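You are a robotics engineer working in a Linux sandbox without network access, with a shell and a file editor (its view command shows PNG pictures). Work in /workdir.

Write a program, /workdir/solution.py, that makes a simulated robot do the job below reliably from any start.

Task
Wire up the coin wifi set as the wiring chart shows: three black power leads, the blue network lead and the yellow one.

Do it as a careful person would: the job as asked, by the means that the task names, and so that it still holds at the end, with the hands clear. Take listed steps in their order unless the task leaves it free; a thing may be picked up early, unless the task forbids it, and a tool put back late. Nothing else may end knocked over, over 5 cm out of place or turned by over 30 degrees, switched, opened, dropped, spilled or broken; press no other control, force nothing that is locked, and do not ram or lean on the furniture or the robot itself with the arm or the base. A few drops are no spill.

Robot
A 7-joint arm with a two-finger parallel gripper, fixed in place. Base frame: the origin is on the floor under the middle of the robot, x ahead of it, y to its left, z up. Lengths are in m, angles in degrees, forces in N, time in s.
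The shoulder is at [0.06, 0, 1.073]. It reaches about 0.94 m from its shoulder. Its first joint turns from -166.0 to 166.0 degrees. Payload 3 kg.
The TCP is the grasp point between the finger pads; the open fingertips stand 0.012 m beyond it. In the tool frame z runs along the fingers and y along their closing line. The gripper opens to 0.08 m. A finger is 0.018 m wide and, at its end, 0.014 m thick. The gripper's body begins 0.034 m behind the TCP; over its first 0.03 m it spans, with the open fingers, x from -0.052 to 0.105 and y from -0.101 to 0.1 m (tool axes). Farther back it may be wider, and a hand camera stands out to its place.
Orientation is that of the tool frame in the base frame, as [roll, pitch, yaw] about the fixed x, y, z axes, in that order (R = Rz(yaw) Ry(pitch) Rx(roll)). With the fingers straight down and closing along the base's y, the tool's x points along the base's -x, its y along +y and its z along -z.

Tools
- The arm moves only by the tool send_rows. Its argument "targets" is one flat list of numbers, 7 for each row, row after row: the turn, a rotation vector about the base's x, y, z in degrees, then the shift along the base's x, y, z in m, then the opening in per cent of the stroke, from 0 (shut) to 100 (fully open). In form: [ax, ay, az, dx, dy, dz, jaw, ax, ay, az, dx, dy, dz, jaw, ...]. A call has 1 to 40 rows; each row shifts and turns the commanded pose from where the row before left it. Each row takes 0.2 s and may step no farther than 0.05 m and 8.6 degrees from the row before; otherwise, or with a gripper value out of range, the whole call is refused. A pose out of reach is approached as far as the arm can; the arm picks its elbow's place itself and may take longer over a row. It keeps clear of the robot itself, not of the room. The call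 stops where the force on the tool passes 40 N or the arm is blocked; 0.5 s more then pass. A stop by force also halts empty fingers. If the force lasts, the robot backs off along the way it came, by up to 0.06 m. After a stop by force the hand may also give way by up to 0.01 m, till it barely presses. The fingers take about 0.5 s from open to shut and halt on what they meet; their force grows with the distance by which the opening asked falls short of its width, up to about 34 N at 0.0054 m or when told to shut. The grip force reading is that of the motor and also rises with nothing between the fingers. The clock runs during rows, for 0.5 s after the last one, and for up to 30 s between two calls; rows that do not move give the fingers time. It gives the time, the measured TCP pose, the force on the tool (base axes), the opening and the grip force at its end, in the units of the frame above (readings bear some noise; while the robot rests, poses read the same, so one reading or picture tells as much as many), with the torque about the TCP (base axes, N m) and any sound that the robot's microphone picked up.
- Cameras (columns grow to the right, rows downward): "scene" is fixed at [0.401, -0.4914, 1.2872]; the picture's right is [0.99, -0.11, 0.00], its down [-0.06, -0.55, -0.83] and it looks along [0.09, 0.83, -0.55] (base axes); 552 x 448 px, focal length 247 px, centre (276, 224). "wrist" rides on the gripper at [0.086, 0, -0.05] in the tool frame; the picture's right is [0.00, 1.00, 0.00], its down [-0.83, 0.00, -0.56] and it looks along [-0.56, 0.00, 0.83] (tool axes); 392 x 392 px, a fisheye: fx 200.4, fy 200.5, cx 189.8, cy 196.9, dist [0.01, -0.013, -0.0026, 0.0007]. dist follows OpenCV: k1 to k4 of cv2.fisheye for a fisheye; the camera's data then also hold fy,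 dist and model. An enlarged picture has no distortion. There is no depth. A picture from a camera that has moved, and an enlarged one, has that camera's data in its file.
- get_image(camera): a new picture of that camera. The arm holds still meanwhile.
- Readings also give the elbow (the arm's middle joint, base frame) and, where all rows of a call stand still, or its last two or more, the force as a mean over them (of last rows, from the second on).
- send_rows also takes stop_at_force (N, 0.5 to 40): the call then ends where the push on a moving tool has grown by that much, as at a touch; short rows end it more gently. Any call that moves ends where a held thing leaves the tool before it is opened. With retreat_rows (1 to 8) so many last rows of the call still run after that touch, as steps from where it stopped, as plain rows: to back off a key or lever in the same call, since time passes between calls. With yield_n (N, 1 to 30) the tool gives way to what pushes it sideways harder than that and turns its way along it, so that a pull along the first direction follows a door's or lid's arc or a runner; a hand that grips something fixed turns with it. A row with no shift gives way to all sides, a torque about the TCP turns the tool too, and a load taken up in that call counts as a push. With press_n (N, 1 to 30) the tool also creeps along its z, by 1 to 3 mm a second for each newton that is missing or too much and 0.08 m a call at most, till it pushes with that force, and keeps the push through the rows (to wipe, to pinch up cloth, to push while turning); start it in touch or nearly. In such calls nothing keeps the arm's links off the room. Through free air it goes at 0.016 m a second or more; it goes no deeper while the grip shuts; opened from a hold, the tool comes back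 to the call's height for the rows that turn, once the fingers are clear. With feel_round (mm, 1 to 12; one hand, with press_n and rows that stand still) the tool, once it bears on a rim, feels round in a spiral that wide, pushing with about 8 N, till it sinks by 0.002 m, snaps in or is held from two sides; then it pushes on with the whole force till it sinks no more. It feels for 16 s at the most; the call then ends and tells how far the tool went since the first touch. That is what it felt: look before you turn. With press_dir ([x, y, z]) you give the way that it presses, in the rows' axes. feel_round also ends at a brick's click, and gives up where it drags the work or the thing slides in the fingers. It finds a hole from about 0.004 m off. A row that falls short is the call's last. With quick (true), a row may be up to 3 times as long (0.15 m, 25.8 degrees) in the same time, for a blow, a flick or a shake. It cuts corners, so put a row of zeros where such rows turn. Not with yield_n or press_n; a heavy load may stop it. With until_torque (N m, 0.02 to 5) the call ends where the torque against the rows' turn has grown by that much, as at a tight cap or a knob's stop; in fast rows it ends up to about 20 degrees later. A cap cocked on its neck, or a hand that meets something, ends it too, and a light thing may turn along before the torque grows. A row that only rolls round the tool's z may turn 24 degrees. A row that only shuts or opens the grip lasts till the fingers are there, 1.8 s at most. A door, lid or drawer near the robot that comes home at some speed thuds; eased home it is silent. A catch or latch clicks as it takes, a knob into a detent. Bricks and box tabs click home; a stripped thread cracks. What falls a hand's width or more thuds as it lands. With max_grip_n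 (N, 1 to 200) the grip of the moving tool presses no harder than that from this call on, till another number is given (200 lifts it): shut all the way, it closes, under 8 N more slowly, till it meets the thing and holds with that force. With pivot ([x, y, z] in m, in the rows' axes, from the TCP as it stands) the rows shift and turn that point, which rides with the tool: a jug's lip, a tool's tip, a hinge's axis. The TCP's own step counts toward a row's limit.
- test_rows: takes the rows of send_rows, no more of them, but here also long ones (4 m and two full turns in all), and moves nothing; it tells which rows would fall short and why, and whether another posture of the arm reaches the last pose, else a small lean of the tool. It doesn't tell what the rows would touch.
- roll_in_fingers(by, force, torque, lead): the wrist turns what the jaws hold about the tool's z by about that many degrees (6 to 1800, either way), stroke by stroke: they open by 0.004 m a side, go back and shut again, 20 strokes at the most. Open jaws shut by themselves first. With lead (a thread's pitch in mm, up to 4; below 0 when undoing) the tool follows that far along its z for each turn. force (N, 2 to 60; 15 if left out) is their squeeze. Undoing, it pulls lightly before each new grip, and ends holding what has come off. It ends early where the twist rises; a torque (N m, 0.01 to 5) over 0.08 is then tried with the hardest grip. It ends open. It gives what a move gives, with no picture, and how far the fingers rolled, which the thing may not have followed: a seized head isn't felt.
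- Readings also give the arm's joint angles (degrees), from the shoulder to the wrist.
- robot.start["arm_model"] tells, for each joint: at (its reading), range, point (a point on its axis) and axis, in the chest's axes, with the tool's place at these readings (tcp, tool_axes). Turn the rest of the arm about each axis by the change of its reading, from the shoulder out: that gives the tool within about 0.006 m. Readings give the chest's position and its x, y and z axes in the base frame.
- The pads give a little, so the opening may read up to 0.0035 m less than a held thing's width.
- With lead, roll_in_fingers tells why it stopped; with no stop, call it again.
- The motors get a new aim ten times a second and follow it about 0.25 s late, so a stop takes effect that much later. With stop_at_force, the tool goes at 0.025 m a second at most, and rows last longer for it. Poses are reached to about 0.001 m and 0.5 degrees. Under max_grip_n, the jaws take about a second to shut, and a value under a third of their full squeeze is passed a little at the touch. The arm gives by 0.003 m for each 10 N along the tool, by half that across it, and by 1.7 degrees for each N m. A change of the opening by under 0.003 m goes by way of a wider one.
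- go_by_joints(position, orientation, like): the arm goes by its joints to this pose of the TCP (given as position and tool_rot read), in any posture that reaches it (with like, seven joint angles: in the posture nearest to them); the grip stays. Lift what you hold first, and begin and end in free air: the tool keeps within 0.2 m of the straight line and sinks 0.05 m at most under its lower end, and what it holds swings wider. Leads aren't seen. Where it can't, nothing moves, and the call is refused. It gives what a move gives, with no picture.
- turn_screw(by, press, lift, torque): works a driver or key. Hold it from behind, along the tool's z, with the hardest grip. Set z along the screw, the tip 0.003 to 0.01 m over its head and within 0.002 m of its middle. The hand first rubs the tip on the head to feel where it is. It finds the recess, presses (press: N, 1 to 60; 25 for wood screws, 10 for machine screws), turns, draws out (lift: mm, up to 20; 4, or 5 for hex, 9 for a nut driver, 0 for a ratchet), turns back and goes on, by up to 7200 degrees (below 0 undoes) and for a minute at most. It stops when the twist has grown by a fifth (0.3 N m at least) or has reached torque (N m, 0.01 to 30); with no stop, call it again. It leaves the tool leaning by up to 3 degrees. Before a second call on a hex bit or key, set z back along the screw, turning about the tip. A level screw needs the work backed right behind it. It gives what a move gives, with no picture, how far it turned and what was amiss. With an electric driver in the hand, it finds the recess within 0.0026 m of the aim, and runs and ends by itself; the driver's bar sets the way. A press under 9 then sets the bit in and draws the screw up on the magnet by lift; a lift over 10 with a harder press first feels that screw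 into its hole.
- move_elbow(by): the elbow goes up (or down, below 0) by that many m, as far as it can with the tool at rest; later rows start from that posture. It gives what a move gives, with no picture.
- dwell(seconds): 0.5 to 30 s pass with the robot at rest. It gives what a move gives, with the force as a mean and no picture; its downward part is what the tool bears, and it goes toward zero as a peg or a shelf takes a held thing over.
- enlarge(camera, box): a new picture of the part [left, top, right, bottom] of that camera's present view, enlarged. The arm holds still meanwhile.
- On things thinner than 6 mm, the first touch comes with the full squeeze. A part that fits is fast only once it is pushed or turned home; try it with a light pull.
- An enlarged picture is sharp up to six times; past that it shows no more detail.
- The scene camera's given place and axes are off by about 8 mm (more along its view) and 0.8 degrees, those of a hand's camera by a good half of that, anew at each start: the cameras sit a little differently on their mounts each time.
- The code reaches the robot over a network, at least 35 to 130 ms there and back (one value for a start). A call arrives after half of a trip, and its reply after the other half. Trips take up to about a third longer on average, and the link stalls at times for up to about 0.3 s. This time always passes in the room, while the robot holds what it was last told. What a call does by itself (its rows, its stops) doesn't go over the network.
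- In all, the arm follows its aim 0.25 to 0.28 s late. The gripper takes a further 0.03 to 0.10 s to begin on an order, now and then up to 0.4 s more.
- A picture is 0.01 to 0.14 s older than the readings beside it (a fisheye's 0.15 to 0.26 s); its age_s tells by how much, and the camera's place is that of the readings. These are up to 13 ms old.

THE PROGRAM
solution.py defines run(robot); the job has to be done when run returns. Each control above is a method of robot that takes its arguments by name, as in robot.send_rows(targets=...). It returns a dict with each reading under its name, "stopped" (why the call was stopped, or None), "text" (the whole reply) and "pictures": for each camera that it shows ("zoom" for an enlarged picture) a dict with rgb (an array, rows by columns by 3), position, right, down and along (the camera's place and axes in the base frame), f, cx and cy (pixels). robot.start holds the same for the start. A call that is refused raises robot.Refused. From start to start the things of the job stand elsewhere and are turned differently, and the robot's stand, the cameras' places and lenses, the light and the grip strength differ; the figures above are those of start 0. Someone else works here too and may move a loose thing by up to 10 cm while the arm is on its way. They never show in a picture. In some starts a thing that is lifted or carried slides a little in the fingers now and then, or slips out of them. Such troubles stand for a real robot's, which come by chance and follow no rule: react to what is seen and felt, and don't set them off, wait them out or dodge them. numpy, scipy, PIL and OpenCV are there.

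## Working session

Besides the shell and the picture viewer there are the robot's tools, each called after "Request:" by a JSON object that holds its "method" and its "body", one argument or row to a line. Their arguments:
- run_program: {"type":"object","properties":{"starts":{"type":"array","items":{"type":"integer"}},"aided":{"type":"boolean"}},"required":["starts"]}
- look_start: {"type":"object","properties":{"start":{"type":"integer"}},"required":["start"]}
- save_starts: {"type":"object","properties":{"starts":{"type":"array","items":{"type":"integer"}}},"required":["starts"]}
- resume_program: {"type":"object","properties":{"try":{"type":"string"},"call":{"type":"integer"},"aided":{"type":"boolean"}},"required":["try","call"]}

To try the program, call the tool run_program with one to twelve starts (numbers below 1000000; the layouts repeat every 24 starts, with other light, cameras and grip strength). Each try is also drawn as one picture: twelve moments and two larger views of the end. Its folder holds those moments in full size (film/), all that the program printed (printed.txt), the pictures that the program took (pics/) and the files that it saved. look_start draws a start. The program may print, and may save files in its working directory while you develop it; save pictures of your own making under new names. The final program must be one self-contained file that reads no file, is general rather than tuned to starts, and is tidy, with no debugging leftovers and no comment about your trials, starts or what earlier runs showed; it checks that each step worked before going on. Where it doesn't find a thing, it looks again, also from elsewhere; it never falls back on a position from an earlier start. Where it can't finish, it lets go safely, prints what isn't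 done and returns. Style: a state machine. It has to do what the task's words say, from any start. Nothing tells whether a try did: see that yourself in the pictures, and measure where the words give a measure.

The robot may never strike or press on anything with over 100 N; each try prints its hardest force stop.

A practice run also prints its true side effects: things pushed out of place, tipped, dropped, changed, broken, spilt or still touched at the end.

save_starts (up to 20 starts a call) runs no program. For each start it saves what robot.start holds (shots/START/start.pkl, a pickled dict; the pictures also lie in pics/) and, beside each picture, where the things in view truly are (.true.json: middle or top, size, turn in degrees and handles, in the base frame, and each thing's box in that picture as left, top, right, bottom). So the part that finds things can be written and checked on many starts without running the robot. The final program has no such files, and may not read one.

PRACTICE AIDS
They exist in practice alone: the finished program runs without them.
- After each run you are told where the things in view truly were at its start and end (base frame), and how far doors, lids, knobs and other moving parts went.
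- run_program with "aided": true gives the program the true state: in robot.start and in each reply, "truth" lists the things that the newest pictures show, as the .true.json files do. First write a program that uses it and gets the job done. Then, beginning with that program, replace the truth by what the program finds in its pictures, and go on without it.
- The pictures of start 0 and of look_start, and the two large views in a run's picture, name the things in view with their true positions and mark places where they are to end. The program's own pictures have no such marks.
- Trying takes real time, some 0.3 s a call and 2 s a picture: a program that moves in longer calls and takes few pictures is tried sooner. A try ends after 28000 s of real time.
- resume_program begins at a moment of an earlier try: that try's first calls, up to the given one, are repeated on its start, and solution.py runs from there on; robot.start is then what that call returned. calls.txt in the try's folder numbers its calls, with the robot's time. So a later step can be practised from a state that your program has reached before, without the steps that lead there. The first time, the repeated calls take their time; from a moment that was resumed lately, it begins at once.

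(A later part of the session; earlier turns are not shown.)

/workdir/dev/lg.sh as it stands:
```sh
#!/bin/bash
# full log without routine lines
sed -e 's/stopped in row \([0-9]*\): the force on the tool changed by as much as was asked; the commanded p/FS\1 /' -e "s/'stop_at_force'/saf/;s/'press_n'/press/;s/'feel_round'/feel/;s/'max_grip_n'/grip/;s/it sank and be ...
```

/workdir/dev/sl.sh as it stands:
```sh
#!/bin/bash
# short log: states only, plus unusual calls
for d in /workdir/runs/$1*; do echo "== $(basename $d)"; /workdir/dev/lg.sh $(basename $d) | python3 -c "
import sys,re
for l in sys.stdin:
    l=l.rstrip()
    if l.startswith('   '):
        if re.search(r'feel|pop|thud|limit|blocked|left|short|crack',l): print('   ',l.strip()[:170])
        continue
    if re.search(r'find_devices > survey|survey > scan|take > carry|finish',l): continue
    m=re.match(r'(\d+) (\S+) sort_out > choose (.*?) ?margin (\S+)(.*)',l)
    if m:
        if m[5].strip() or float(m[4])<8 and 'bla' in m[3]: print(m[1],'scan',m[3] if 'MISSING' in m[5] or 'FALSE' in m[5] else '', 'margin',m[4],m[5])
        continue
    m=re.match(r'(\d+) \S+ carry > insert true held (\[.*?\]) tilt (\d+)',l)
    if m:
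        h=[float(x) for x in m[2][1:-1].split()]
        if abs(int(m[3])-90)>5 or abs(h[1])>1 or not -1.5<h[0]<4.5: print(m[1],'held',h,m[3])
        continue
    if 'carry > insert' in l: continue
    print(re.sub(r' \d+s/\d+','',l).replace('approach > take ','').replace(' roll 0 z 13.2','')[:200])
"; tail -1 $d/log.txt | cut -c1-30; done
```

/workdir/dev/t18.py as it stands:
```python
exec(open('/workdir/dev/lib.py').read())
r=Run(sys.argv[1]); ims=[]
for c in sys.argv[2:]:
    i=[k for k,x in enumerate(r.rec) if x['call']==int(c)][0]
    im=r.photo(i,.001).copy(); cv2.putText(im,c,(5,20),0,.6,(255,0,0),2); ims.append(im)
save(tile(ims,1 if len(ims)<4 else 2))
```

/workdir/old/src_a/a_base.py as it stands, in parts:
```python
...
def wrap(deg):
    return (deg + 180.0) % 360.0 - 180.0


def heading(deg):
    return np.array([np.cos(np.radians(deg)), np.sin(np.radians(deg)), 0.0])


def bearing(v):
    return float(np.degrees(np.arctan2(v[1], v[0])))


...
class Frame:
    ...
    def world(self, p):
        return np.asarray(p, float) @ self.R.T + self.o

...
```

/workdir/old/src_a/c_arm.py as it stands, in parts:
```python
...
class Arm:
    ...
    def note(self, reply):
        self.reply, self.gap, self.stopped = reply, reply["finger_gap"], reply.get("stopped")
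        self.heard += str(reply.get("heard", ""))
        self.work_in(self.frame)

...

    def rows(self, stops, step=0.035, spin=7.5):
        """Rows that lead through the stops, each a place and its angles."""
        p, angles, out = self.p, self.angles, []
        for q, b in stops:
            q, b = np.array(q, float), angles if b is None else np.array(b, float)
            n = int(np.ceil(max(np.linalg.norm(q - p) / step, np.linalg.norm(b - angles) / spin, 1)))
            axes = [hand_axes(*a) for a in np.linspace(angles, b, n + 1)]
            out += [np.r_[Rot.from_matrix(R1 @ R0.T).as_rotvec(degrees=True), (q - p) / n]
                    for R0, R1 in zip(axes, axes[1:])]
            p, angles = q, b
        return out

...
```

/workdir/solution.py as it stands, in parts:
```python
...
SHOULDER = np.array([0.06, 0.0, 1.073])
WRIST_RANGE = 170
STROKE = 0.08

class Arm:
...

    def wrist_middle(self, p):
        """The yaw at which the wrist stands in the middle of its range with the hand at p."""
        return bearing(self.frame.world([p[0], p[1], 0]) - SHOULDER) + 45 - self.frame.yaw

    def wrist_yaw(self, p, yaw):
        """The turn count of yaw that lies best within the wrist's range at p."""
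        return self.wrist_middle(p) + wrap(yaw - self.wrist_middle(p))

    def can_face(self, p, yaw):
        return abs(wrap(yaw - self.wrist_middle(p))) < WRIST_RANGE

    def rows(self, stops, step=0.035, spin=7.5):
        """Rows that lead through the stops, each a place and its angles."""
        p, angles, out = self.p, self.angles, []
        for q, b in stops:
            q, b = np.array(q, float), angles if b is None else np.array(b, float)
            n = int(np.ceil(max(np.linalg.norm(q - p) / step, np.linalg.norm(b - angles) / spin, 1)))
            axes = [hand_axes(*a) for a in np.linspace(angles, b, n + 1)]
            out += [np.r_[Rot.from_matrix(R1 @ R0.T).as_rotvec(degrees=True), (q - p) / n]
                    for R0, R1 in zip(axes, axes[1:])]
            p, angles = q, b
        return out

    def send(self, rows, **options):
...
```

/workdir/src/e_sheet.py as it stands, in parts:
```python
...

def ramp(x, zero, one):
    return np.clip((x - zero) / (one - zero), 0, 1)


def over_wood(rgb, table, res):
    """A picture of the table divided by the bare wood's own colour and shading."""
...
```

View /workdir/start0/pics/000_scene.png

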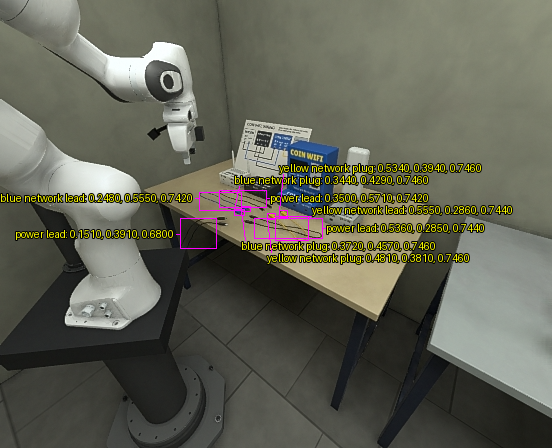

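```bash
cd /workdir && python3 dev/t18.py 014_start27 44 86 125 157 196 239 280 310 353 395 && cp v/a.png v/b.png && python3 dev/t18.py 014_start34 44 83 122 163 192 205 222 246 && dev/sl.sh 014
```

```text
== 014_start27
48 bla(-90,100,74|0.68) -> aerial 24 V cost 1.9  roll -4 z 15.5
67 held [7.9, 0.6, -8.8] 90
90 bla(-145,48,60|0.58) -> hub 24 V cost 0.1 
129 bla(-47,188,-108|0.70) -> None cost 6.7 BACK roll -8 z 16.4
139 take > lay_down gap 0.0106 held [  1.6   0.  -11.3]
144 lay_down > scan
161 bla(-227,150,-88|0.59) -> hub 9 V cost 0.1 
200 bla(-268,140,-77|0.57) -> modem 9 V cost 0.1 
243 bla(-115,166,-59|0.45) -> hub 5 V cost 3.4  roll 0 z 16.6
261 held [5.7, -0.0, -9.8] 90
284 bla(-98,136,-102|0.63) -> timer 5 V cost 14.4 BACK roll 0 z 16.6
292 take > lay_down gap 0.0106 held [  1.7   0.  -10.2]
297 lay_down > scan
314 bla(-137,114,-81|0.67) -> timer 5 V cost 2.4  roll 0 z 16.6
    335 send {press: 18, feel: 4} [-15.4  60.7  36.3] F [-1.2 -0.1 -0.2] 0.0105 stopped in row 10: sank  snap
357 blu(-108,281,-73|0.90) -> modem LAN cost 2.4  roll 0 z 16.6
399 yel(-57,-13,103|0.87) -> None cost 2.8  roll -8 z 16.6
409 take > lay_down gap 0.0139 held [  2.6   0.  -11.6]
414 lay_down > scan
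431 approach > choose blu(-171,269,-69|0.85) -> timer NET IN cost 0.1 
435 approach > choose blu(-171,269,-69|0.85) -> timer NET IN cost 4.3 
449 tug > scan blu(-171,269,-69|0.85) cost 4.5 at [-187.4  313. ] to [-220.  340.]
466 blu(-202,297,-67|0.81) -> timer NET IN cost 0.1 
513 tug > scan yel(-99,10,48|0.76) cost 5.3 at [-167.9  -83.6] to [-270. -170.]
    534 send {grip: 200} [-174.6 -104.3   12.3] F [ 0.   0.1 -0.3] 0.0115 stopped in row 1: the force on the tool passed its limit at 40 N (the readings are from af
537 tug > scan yel(-100,10,50|0.72) cost 5.5 at [-172.6 -104.6] to [-240. -230.]
565 tug > scan yel(-99,9,50|0.73) cost 5.7 at [-177.8 -129. ] to [-250. -250.]
578 scan yel(-146,-100,62|0.61)  margin 8.7  MISSING
590 tug > scan yel(-146,-100,62|0.61) cost 5.2 at [-197.7 -199.8] to [-260. -270.]
618 tug > scan yel(-211,-171,62|0.69) cost 5.3 at [-257.3 -279.8] to [-150. -340.]
631 scan yel(-164,-207,83|0.70) yel(-180,-233,117|0.62)  margin 8.7  FALSE ['yel(-164,-207,83|0.70)', 'yel(-180,-233,117|0.62)']
643 tug > scan yel(-180,-233,117|0.62) cost 4.7 at [-155.  -301.5] to [-120. -340.]
656 scan yel(-141,-250,90|0.61) yel(-153,-271,121|0.56)  margin 8.7  FALSE ['yel(-141,-250,90|0.61)', 'yel(-153,-271,121|0.56)']
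656 choose > scan
669 scan yel(-141,-247,90|0.58) yel(-153,-273,119|0.56)  margin 8.7  FALSE ['yel(-153,-273,119|0.56)']
669 choose > scan
682 sort_out > None yel(-141,-246,90|0.77) yel(-156,-268,115|0.60)  margin 8.7 FALSE ['yel(-156,-268,115|0.60)']
682 767s/787 sort_out > None y
== 014_start34
48 bla(-142,130,95|0.64) -> hub 24 V cost 0.1 
87 bla(-178,203,60|0.58) -> aerial 24 V cost 0.1 
126 bla(-280,106,-65|0.49) -> hub 9 V cost 0.1 
144 held [2.2, -0.1, -6.1] 96
179 tug > scan bla(-72,153,-63|0.44) cost 9.4 at [-89.7 404.4] to [-250.  140.]
192 scan bla(-13,88,-60|0.71) bla(-38,114,142|0.66) bla(-159,161,13|0.40) blu(-168,184,5|1.02) blu(-197,166,-3|0.86) yel(-56,81,32|0.98) yel(-28,33,4|0.92)  margin 7.0  FALSE ['bla(-159,161,13|0.40)'] MISPAIRED RAISED [([-166.6, 182.6, 9.6], 78)]
192 choose > scan
205 scan bla(-17,417,88|0.73) bla(-17,-47,-88|0.71) bla(-14,90,-60|0.70) blu(-168,183,8|1.00) blu(-196,166,-4|0.80) yel(-56,81,34|0.93) yel(-28,33,4|0.89)  margin 13.5  FALSE ['bla(-17,417,88|0.73)', 'bla(-17,-47,-88|0.71)'] MISPAIRED RAISED [([-166.6, 182.6, 9.6], 78)]
209 approach > choose blu(-168,183,8|1.00) -> modem LAN cost 14.5  roll -12 z 19.5
209 choose > scan
222 scan bla(-9,98,-94|0.86) bla(-13,268,84|0.82) bla(-37,112,140|0.62) blu(-168,183,7|1.00) blu(-196,166,-4|0.80) yel(-56,81,34|0.92) yel(-28,33,4|0.89)  margin 1.7  FALSE ['bla(-9,98,-94|0.86)', 'bla(-13,268,84|0.82)'] RAISED [([-166.6, 182.6, 9.6], 78)]
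233 tug > scan bla(-9,98,-94|0.86) cost 7.1 at [-258.5  124.4] to [-210. -130.]
246 scan bla(-14,89,-55|0.65) bla(-99,132,57|0.42) blu(-169,184,3|1.02) blu(-196,167,-1|0.90) yel(-56,81,30|0.99) yel(-28,33,3|0.96)  margin 0.2  MISPAIRED MISSING
246 choose > scan
259 scan bla(-14,418,85|0.73) bla(-16,-49,-88|0.72) bla(-15,90,-56|0.64) blu(-169,184,6|1.00) blu(-196,166,-2|0.88) yel(-56,81,33|0.95) yel(-28,33,3|0.91)  margin 10.0  FALSE ['bla(-14,418,85|0.73)', 'bla(-16,-49,-88|0.72)'] MISPAIRED
267 tug > scan blu(-196,166,-2|0.88) cost 6.3 at [-207.8  179.1] to [-160.  400.]
280 scan bla(-14,89,-55|0.66) bla(-99,132,58|0.44) blu(-169,187,5|0.98) blu(-196,166,2|0.94) yel(-56,81,31|0.97) yel(-28,33,3|0.96)  margin 8.3  MISPAIRED MISSING
280 choose > scan
293 scan bla(-13,422,82|0.73) bla(-13,-46,-82|0.71) bla(-15,90,-56|0.62) blu(-170,187,5|1.00) blu(-196,166,1|0.95) yel(-56,80,32|0.96) yel(-28,33,3|0.90)  margin 25.0  FALSE ['bla(-13,422,82|0.73)', 'bla(-13,-46,-82|0.71)'] MISPAIRED
297 blu(-170,187,6|1.00) -> modem LAN cost 13.5  roll -12 z 19.2
    314 send {press: 18, feel: 4} [-14.6 389.4  39.2] F [-0.9 -1.1  0.2] 0.0139 stopped in row 10: sank  snap
332 scan bla(-36,119,-70|0.64) bla(-99,133,57|0.52) blu(-105,302,34|0.92) yel(-56,81,31|0.98) yel(-28,33,3|0.96)  margin 6.9  MISPAIRED MISSING
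332 choose > scan
345 scan > check_socket ['modem LAN']
352 check_socket > try_hold
370 scan bla(-16,417,86|0.73) bla(-15,-48,-88|0.71) bla(-37,118,-69|0.67) blu(-105,302,34|0.92) yel(-56,80,32|0.96) yel(-28,33,3|0.90)  margin 10.0  FALSE ['bla(-16,417,86|0.73)', 'bla(-15,-48,-88|0.71)']
384 tug > scan blu(-105,302,34|0.92) cost 4.6 at [-139.7  278.6] to [-190.  230.]
397 scan bla(-32,110,-61|0.67) bla(-96,174,65|0.52) blu(-134,258,26|0.81) yel(-56,81,31|0.98) yel(-28,33,3|0.95)  margin 4.9  MISPAIRED MISSING
397 choose > scan
410 scan bla(-18,-46,-91|0.73) bla(-13,422,80|0.73) bla(-32,110,-60|0.69) blu(-134,258,25|0.82) yel(-55,80,33|0.94) yel(-28,33,4|0.90)  margin 9.5  FALSE ['bla(-18,-46,-91|0.73)', 'bla(-13,422,80|0.73)']
424 tug > scan blu(-134,258,25|0.82) cost 4.5 at [-172.1  240.7] to [-230.  210.]
437 scan bla(-33,111,-62|0.67) bla(-96,174,65|0.52) blu(-180,205,0|0.93) yel(-56,81,30|0.98) yel(-28,33,3|0.95)  margin 4.3  MISPAIRED MISSING
437 choose > scan
450 scan bla(-15,-51,-88|0.73) bla(-15,417,85|0.73) bla(-33,111,-61|0.69) blu(-180,205,0|0.96) yel(-56,80,32|0.97) yel(-28,33,4|0.90)  margin 8.5  FALSE ['bla(-15,-51,-88|0.73)', 'bla(-15,417,85|0.73)']
454 yel(-29,34,4|0.90) -> None cost 0.3 
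461 take > lay_down gap 0.0146 held [ 6.   0.  -7.1]
466 lay_down > scan
479 scan bla(-33,113,-59|0.66) blu(-179,203,-2|0.95) yel(-68,79,25|0.98) yel(-90,-36,-4|0.96)  margin 8.5  MISPAIRED RAISED [([-88.2, -35.9, 9.6], 78)] MISSING
479 choose > scan
492 scan bla(-15,418,87|0.73) bla(-15,-48,-88|0.71) bla(-33,113,-59|0.70) blu(-179,203,-2|0.96) yel(-68,79,26|0.94) yel(-89,-37,-2|0.91)  margin 8.5  FALSE ['bla(-15,418,87|0.73)', 'bla(-15,-48,-88|0.71)'] RAISED [([-88.2, -35.9, 9.6], 78)]
496 blu(-179,203,-2|0.96) -> timer NET IN cost 0.1 
533 scan bla(-35,112,-60|0.69) yel(-67,80,25|0.98) yel(-90,-37,-5|0.97)  margin 8.5  MISPAIRED RAISED [([-88.2, -35.9, 9.6], 78)] MISSING
533 choose > scan
546 scan > check_socket ['timer NET IN']
554 check_socket > try_hold
572 scan bla(-14,-49,-88|0.73) bla(-15,416,89|0.72) bla(-35,112,-60|0.72) yel(-67,80,27|0.94) yel(-89,-37,-2|0.91)  margin 8.5  FALSE ['bla(-14,-49,-88|0.73)', 'bla(-15,416,89|0.72)'] RAISED [([-88.2, -35.9, 9.6], 78)]
    583 send {grip: 200} [-154.   361.6   71.1] F [-0.4  0.3 -0.4] 0.0795  pop
583 tug > scan bla(-14,-49,-88|0.73) cost 10.5 at [-105.1  255.3] to [-280.  590.]
596 scan > check_socket ['modem LAN']
603 check_socket > scan
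616 sort_out > None bla(-69,214,-42|0.62) bla(-97,177,65|0.60) bla(-92,219,-57|0.53) blu(-59,377,5|0.96) yel(-67,80,25|0.99) yel(-90,-36,-4|0.97)  margin 0.4 RAISED [([-88.2, -35.9, 9.6], 78)]
616 731s/883 sort_out > None b
```

View /workdir/v/b.png

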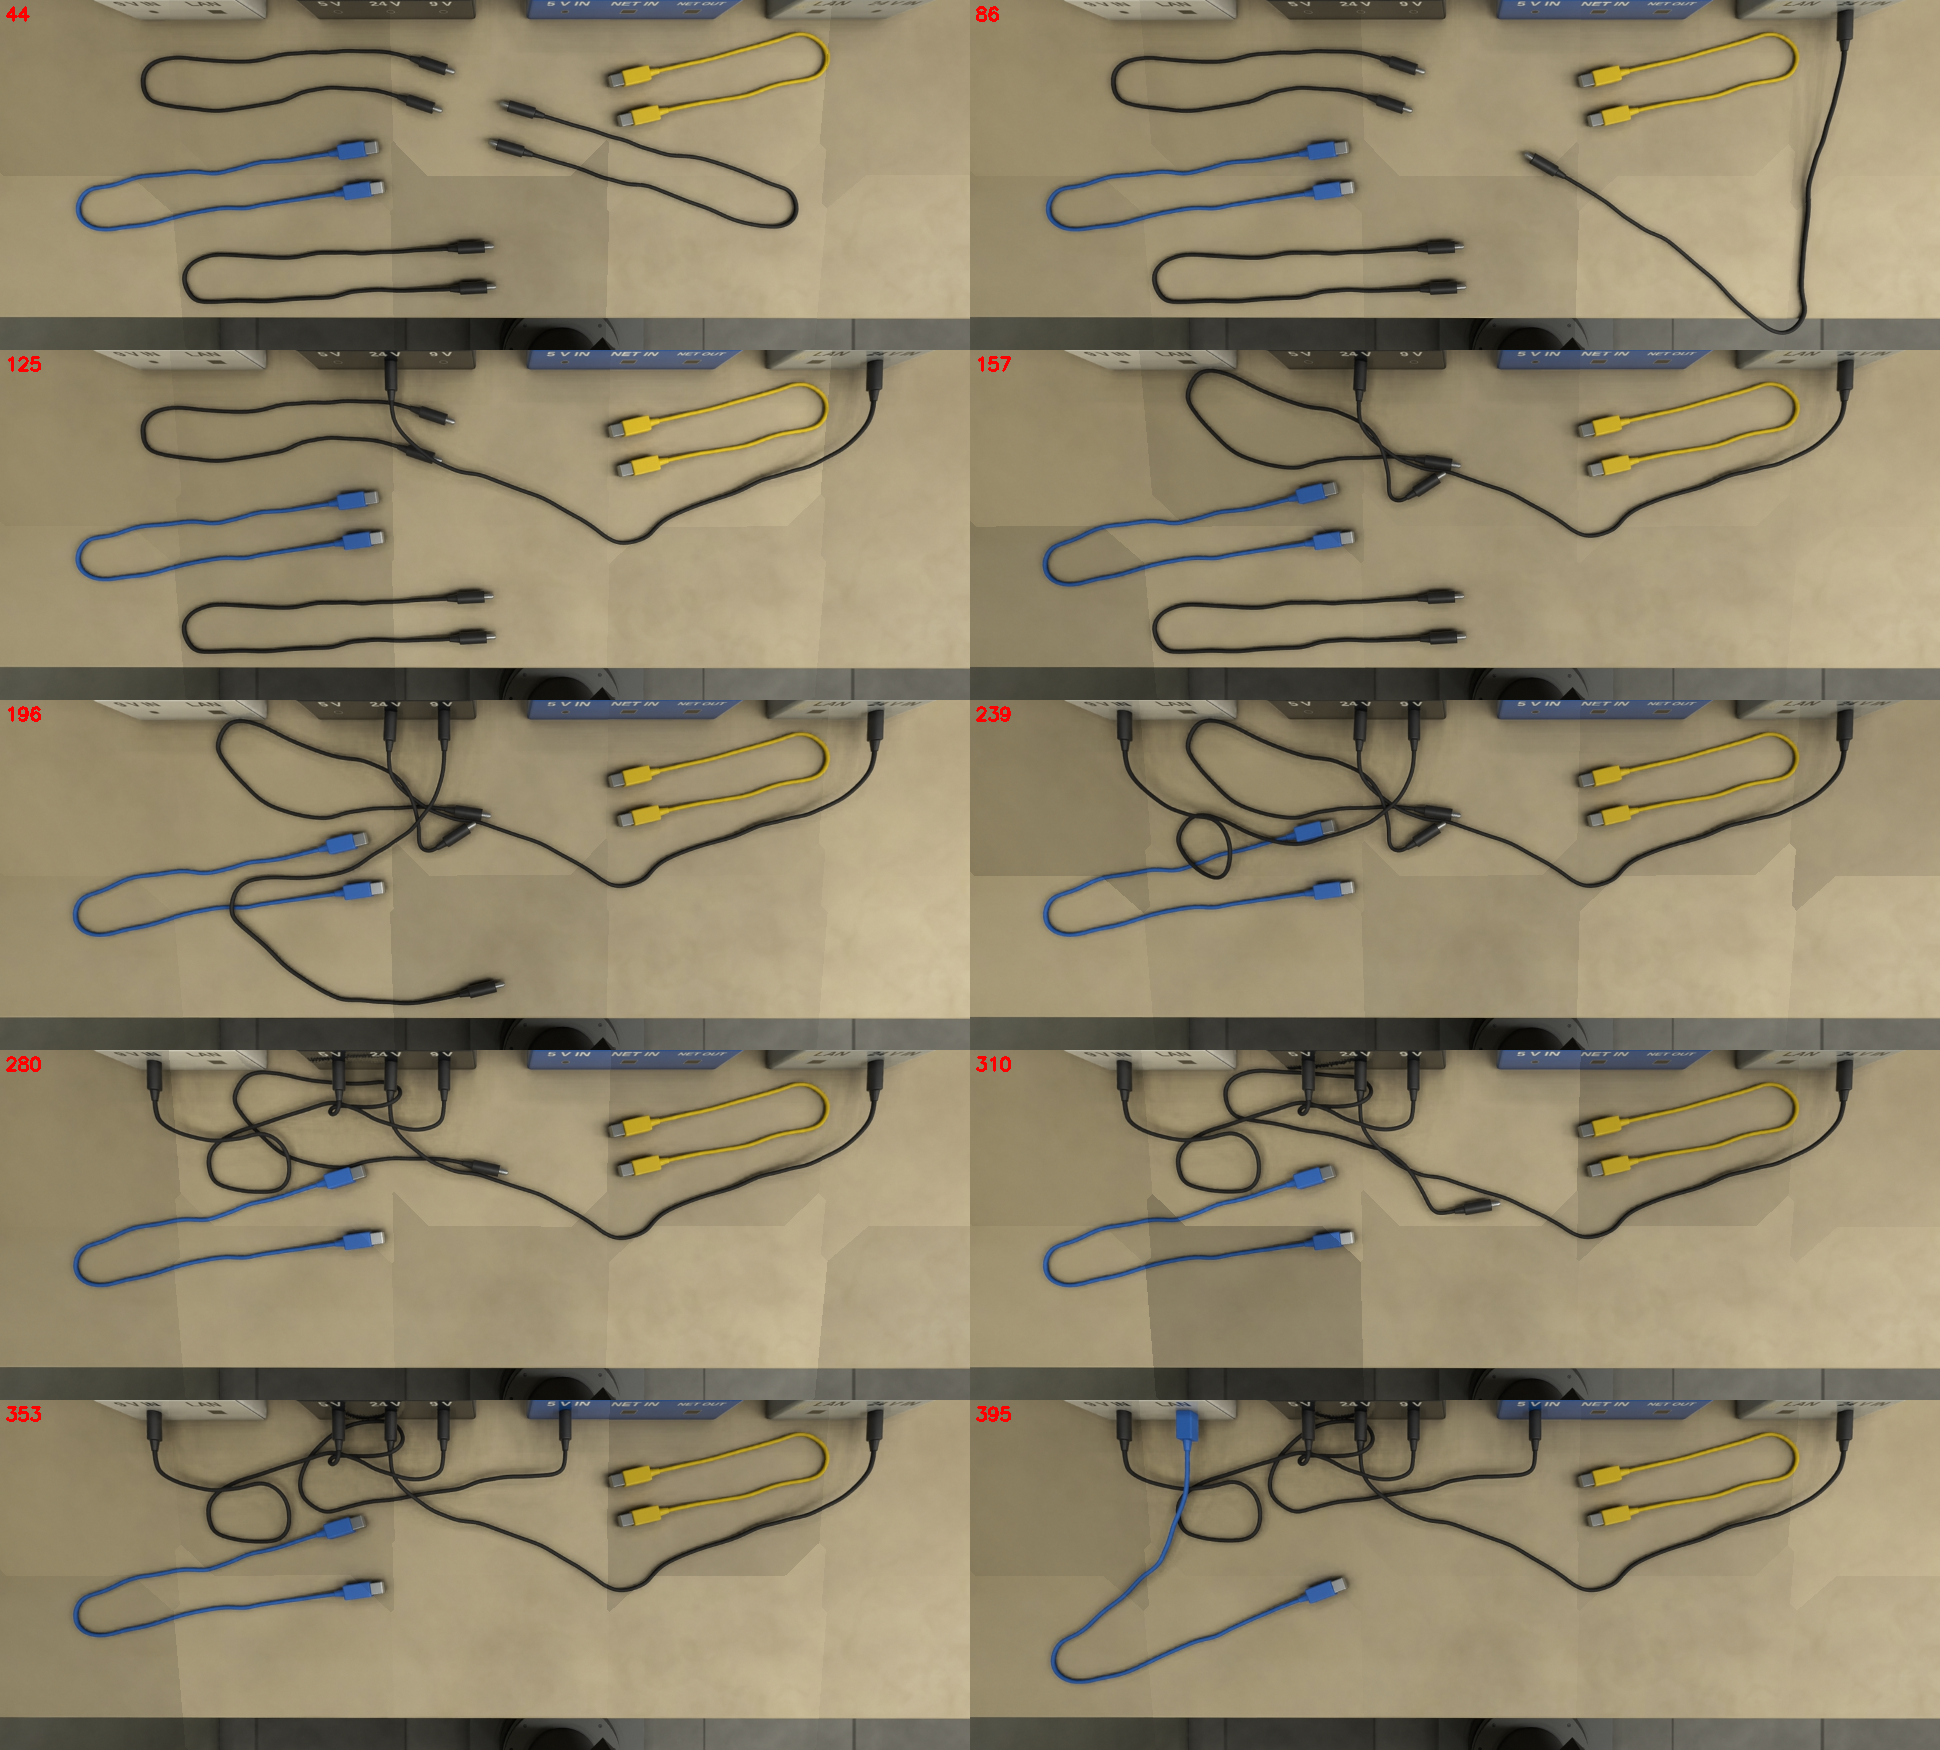

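View /workdir/v/a.png

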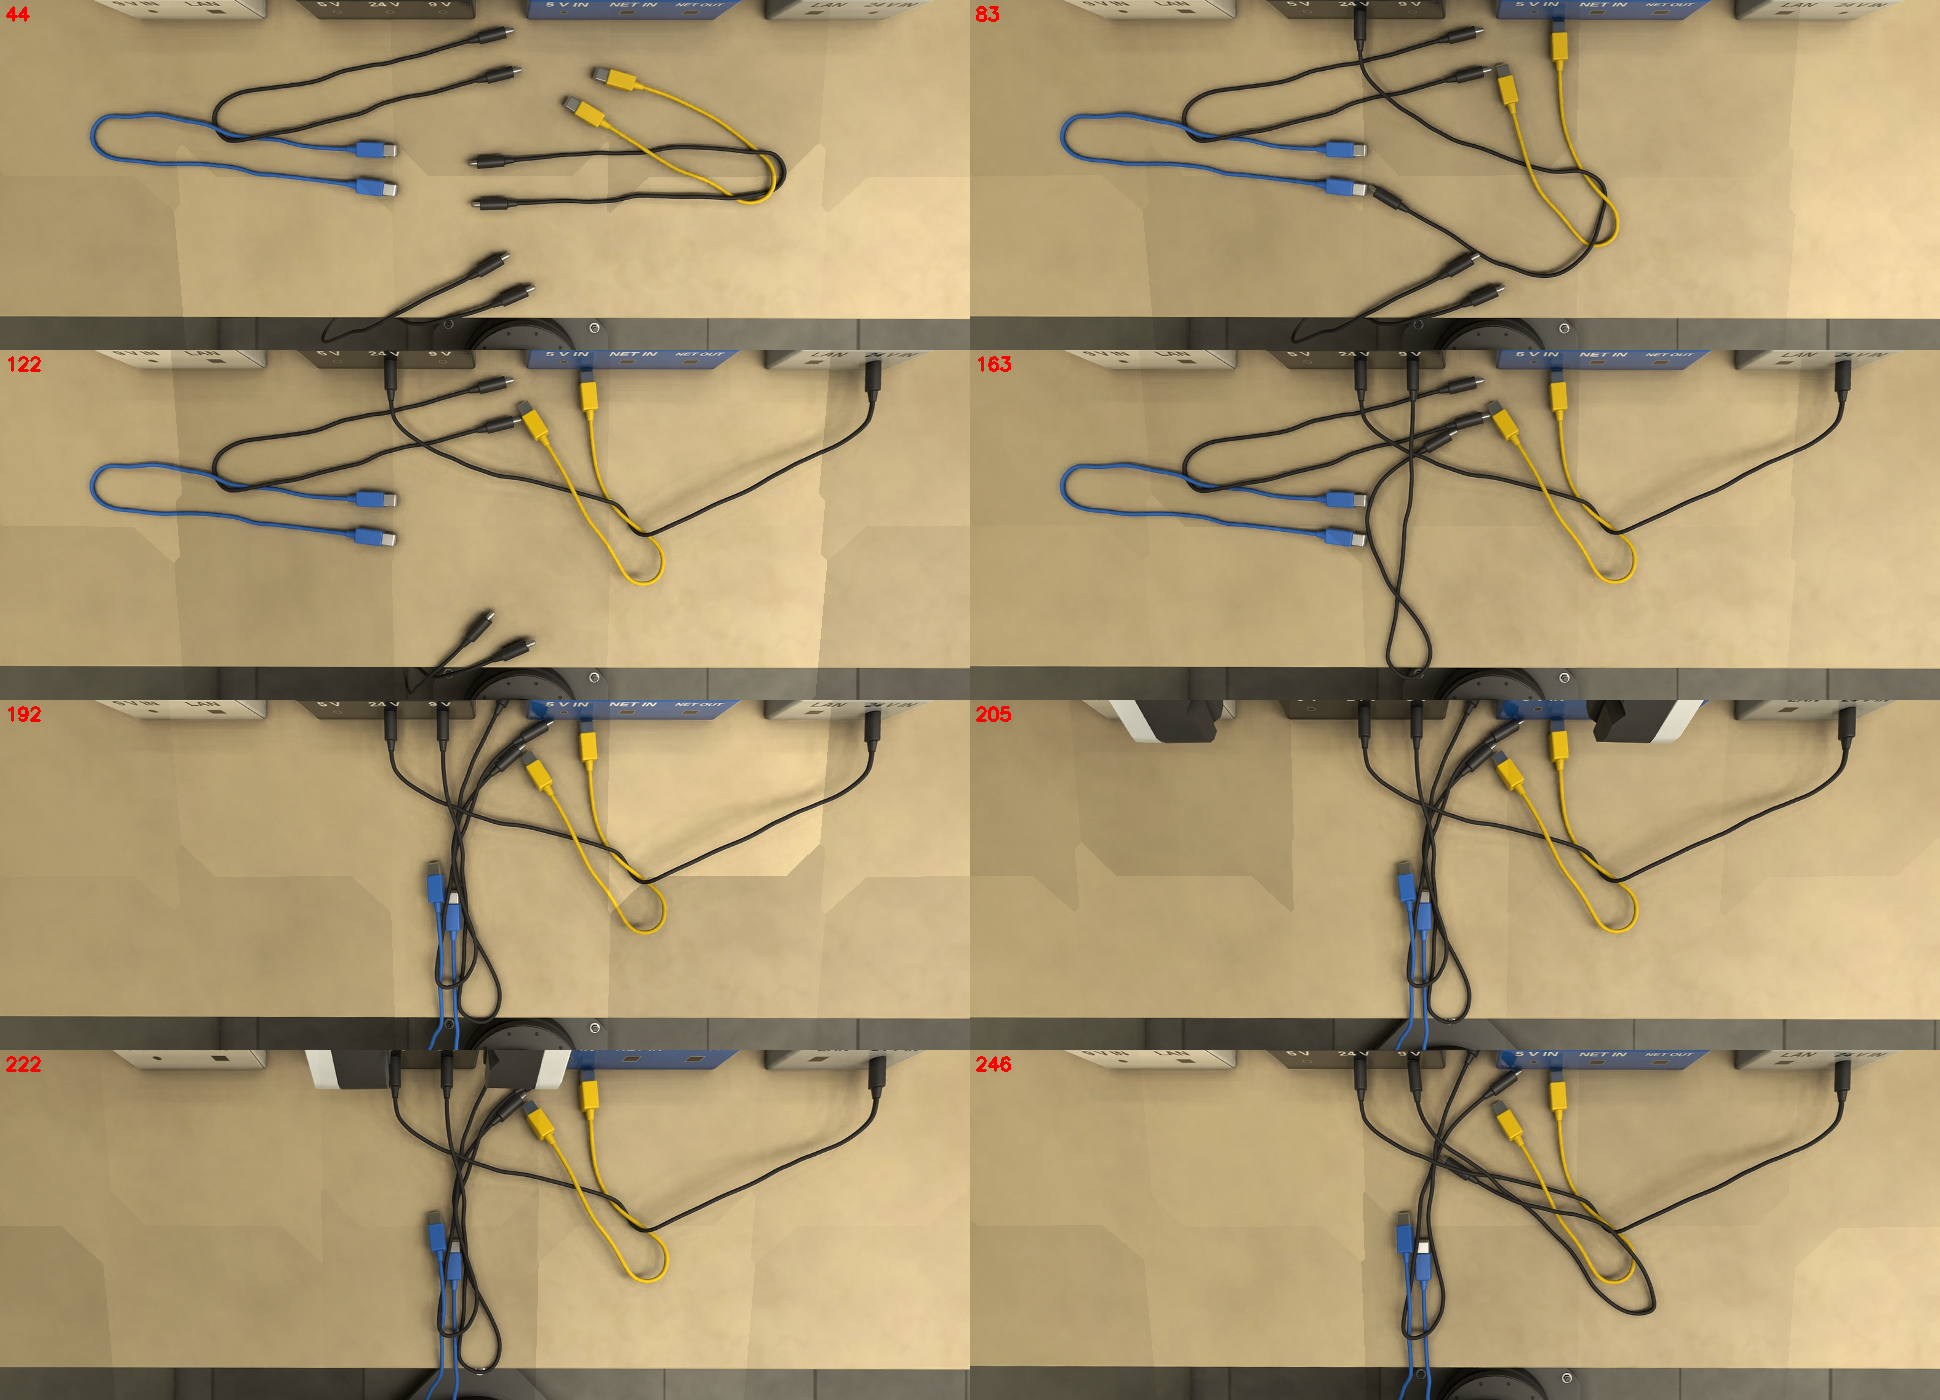

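```bash
cd /workdir && cp -r src old/src_b && python3 - <<'EOF'
import re
s=open('src/c_arm.py').read()
a=s.index('    def wrist_middle'); b=s.index('    def rows(')
s=s[:a]+'''    def wrist_middle(self, p):
        """The yaw in the middle of those that the hand can take at p."""
        return bearing(self.frame.world([p[0], p[1], 0]) - SHOULDER) + 33 - self.frame.yaw

    def wrist_yaw(self, p, yaw):
        """The turn count of yaw that lies within the wrist's range at p."""
        return self.wrist_middle(p) + wrap(yaw - self.wrist_middle(p))

    def strain(self, p, yaw):
        """From 0 to 1: how near yaw is to the end of the wrist's range at p."""
        return ramp(abs(wrap(yaw - self.wrist_middle(p))), 150, 180)

    def relax(self):
        """Bring the elbow back up, in free air, if a far turn of the hand has swung it aside."""
        if abs(self.reply["joint angles"][2]) > 20:
            way = bearing(self.frame.world(self.p) - SHOULDER)
            like = [way, 0, 0, 100, 0, 100, wrap(way - self.angles[0] - self.frame.yaw)]
            try:
                self.note(self.robot.go_by_joints(position=self.reply["position"], orientation=self.reply["tool_rot"], like=like))
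            except self.robot.Refused:
                pass

'''+s[b:]
s=s.replace('WRIST_RANGE = 170\n','')
open('src/c_arm.py','w').write(s)

s=open('src/a_base.py').read()
s=s.replace('''def heading(deg):''','''def ramp(x, zero, one):
    return np.clip((x - zero) / (one - zero), 0, 1)


def heading(deg):''')
open('src/a_base.py','w').write(s)
s=open('src/e_sheet.py').read()
s=s.replace('''def ramp(x, zero, one):
    return np.clip((x - zero) / (one - zero), 0, 1)


''','')
open('src/e_sheet.py','w').write(s)
EOF
cat dev/p_x7.py; cat dev/p_x6.py | head -50; grep -n "joint" runs/013_start27/printed.txt runs/012_start27/printed.txt | head -20; ls runs/015_start27
```

```text
def run(robot):
    arm = Arm(robot)
    def show(tag):
        r = arm.reply
        print(tag, np.round(arm.p*1000), np.round(arm.angles), np.round(r['joint angles']), np.round(r['elbow'],2), r['clock'], str(r.get('stopped') or '')[:80], r['text'][-150:] if 'short' in r['text'] else '')
    arm.work_in(Frame(ROW_O, ROW_YAW)); arm.mount = np.array(MOUNT)
    for P in ([-0.25, 0.2, 0.06], [-0.1, 0.3, 0.06]):
        print('middle', arm.wrist_middle(P))
        for yaw in (0, -80, -95, -110, -125, -140, -155):
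            arm.move(P, (yaw, 0, 0)); show(yaw)
        arm.move(P, (0, 0, 0)); show(0)
        arm.move([-0.03, 0.45, 0.07], (0, 0, 0)); show('modem')
        arm.move([-0.1, 0.12, 0.37], (0, -28, 0)); show('scan')
    P = [-0.2, -0.1, 0.06]; print('middle', arm.wrist_middle(P))
    for yaw in (100, 180, 200, 220, 240):
        arm.move(P, (yaw, 0, 0)); show(yaw)
    arm.move([-0.1, 0.12, 0.37], (0, -28, 0)); show('scan')


def run(robot):
    arm = Arm(robot)
    def show(tag):
        r = arm.reply
        print(tag, np.round(arm.p*1000,1), 'F', np.round(arm.force,1), 'gap', r['finger_gap'], 'gf', r['grip_force'], str(r.get('stopped') or '')[:60], r.get('heard',''))
    def pic(): arm.zoom(arm.look(), arm.p + box_edges(-.03, .05, -.025, .025, -0.012, -.005) @ turn(UP, arm.angles[0]).T)
    arm.work_in(Frame(ROW_O, ROW_YAW)); arm.mount = np.array(MOUNT)
    for (P, yaw), mode in zip(PINCHES, (0.002, 0.001, 6, 12)):
        print('mode', mode)
        arm.opening = 0.014
        P = np.array(P); ang = np.array([arm.wrist_yaw(np.r_[P, 0], yaw), 0, 0.])
        arm.move(np.r_[P, 0.07], ang)
        arm.move(np.r_[P, 0.03], ang); arm.settle(np.r_[P, 0.025], ang)
        arm.move(np.r_[P, 0.0129], ang, step=0.0012, stop_at_force=3); show('down')
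        if mode < 1: arm.grip(mode)
        else:
            arm.grip(0.006); arm.opening = 0; arm.send(np.zeros((2, 6)), max_grip_n=mode)
        show('shut'); arm.rest(); show('rest')
        pic()
        arm.move(np.r_[P, 0.04], step=0.004); show('lift')
        pic()
        arm.move(np.r_[P, 0.04] - 0.05 * heading(yaw), step=0.005, stop_at_force=5); show('pull')
        pic()
        arm.move(np.r_[arm.p[:2], 0.018], step=0.003, stop_at_force=3); show('lower')
        arm.grip(0.03)
        arm.move(np.r_[arm.p[:2], 0.07], step=0.01, max_grip_n=200)
        pic()
calls.txt
film
film.png
pics
printed.txt
solution.py
```

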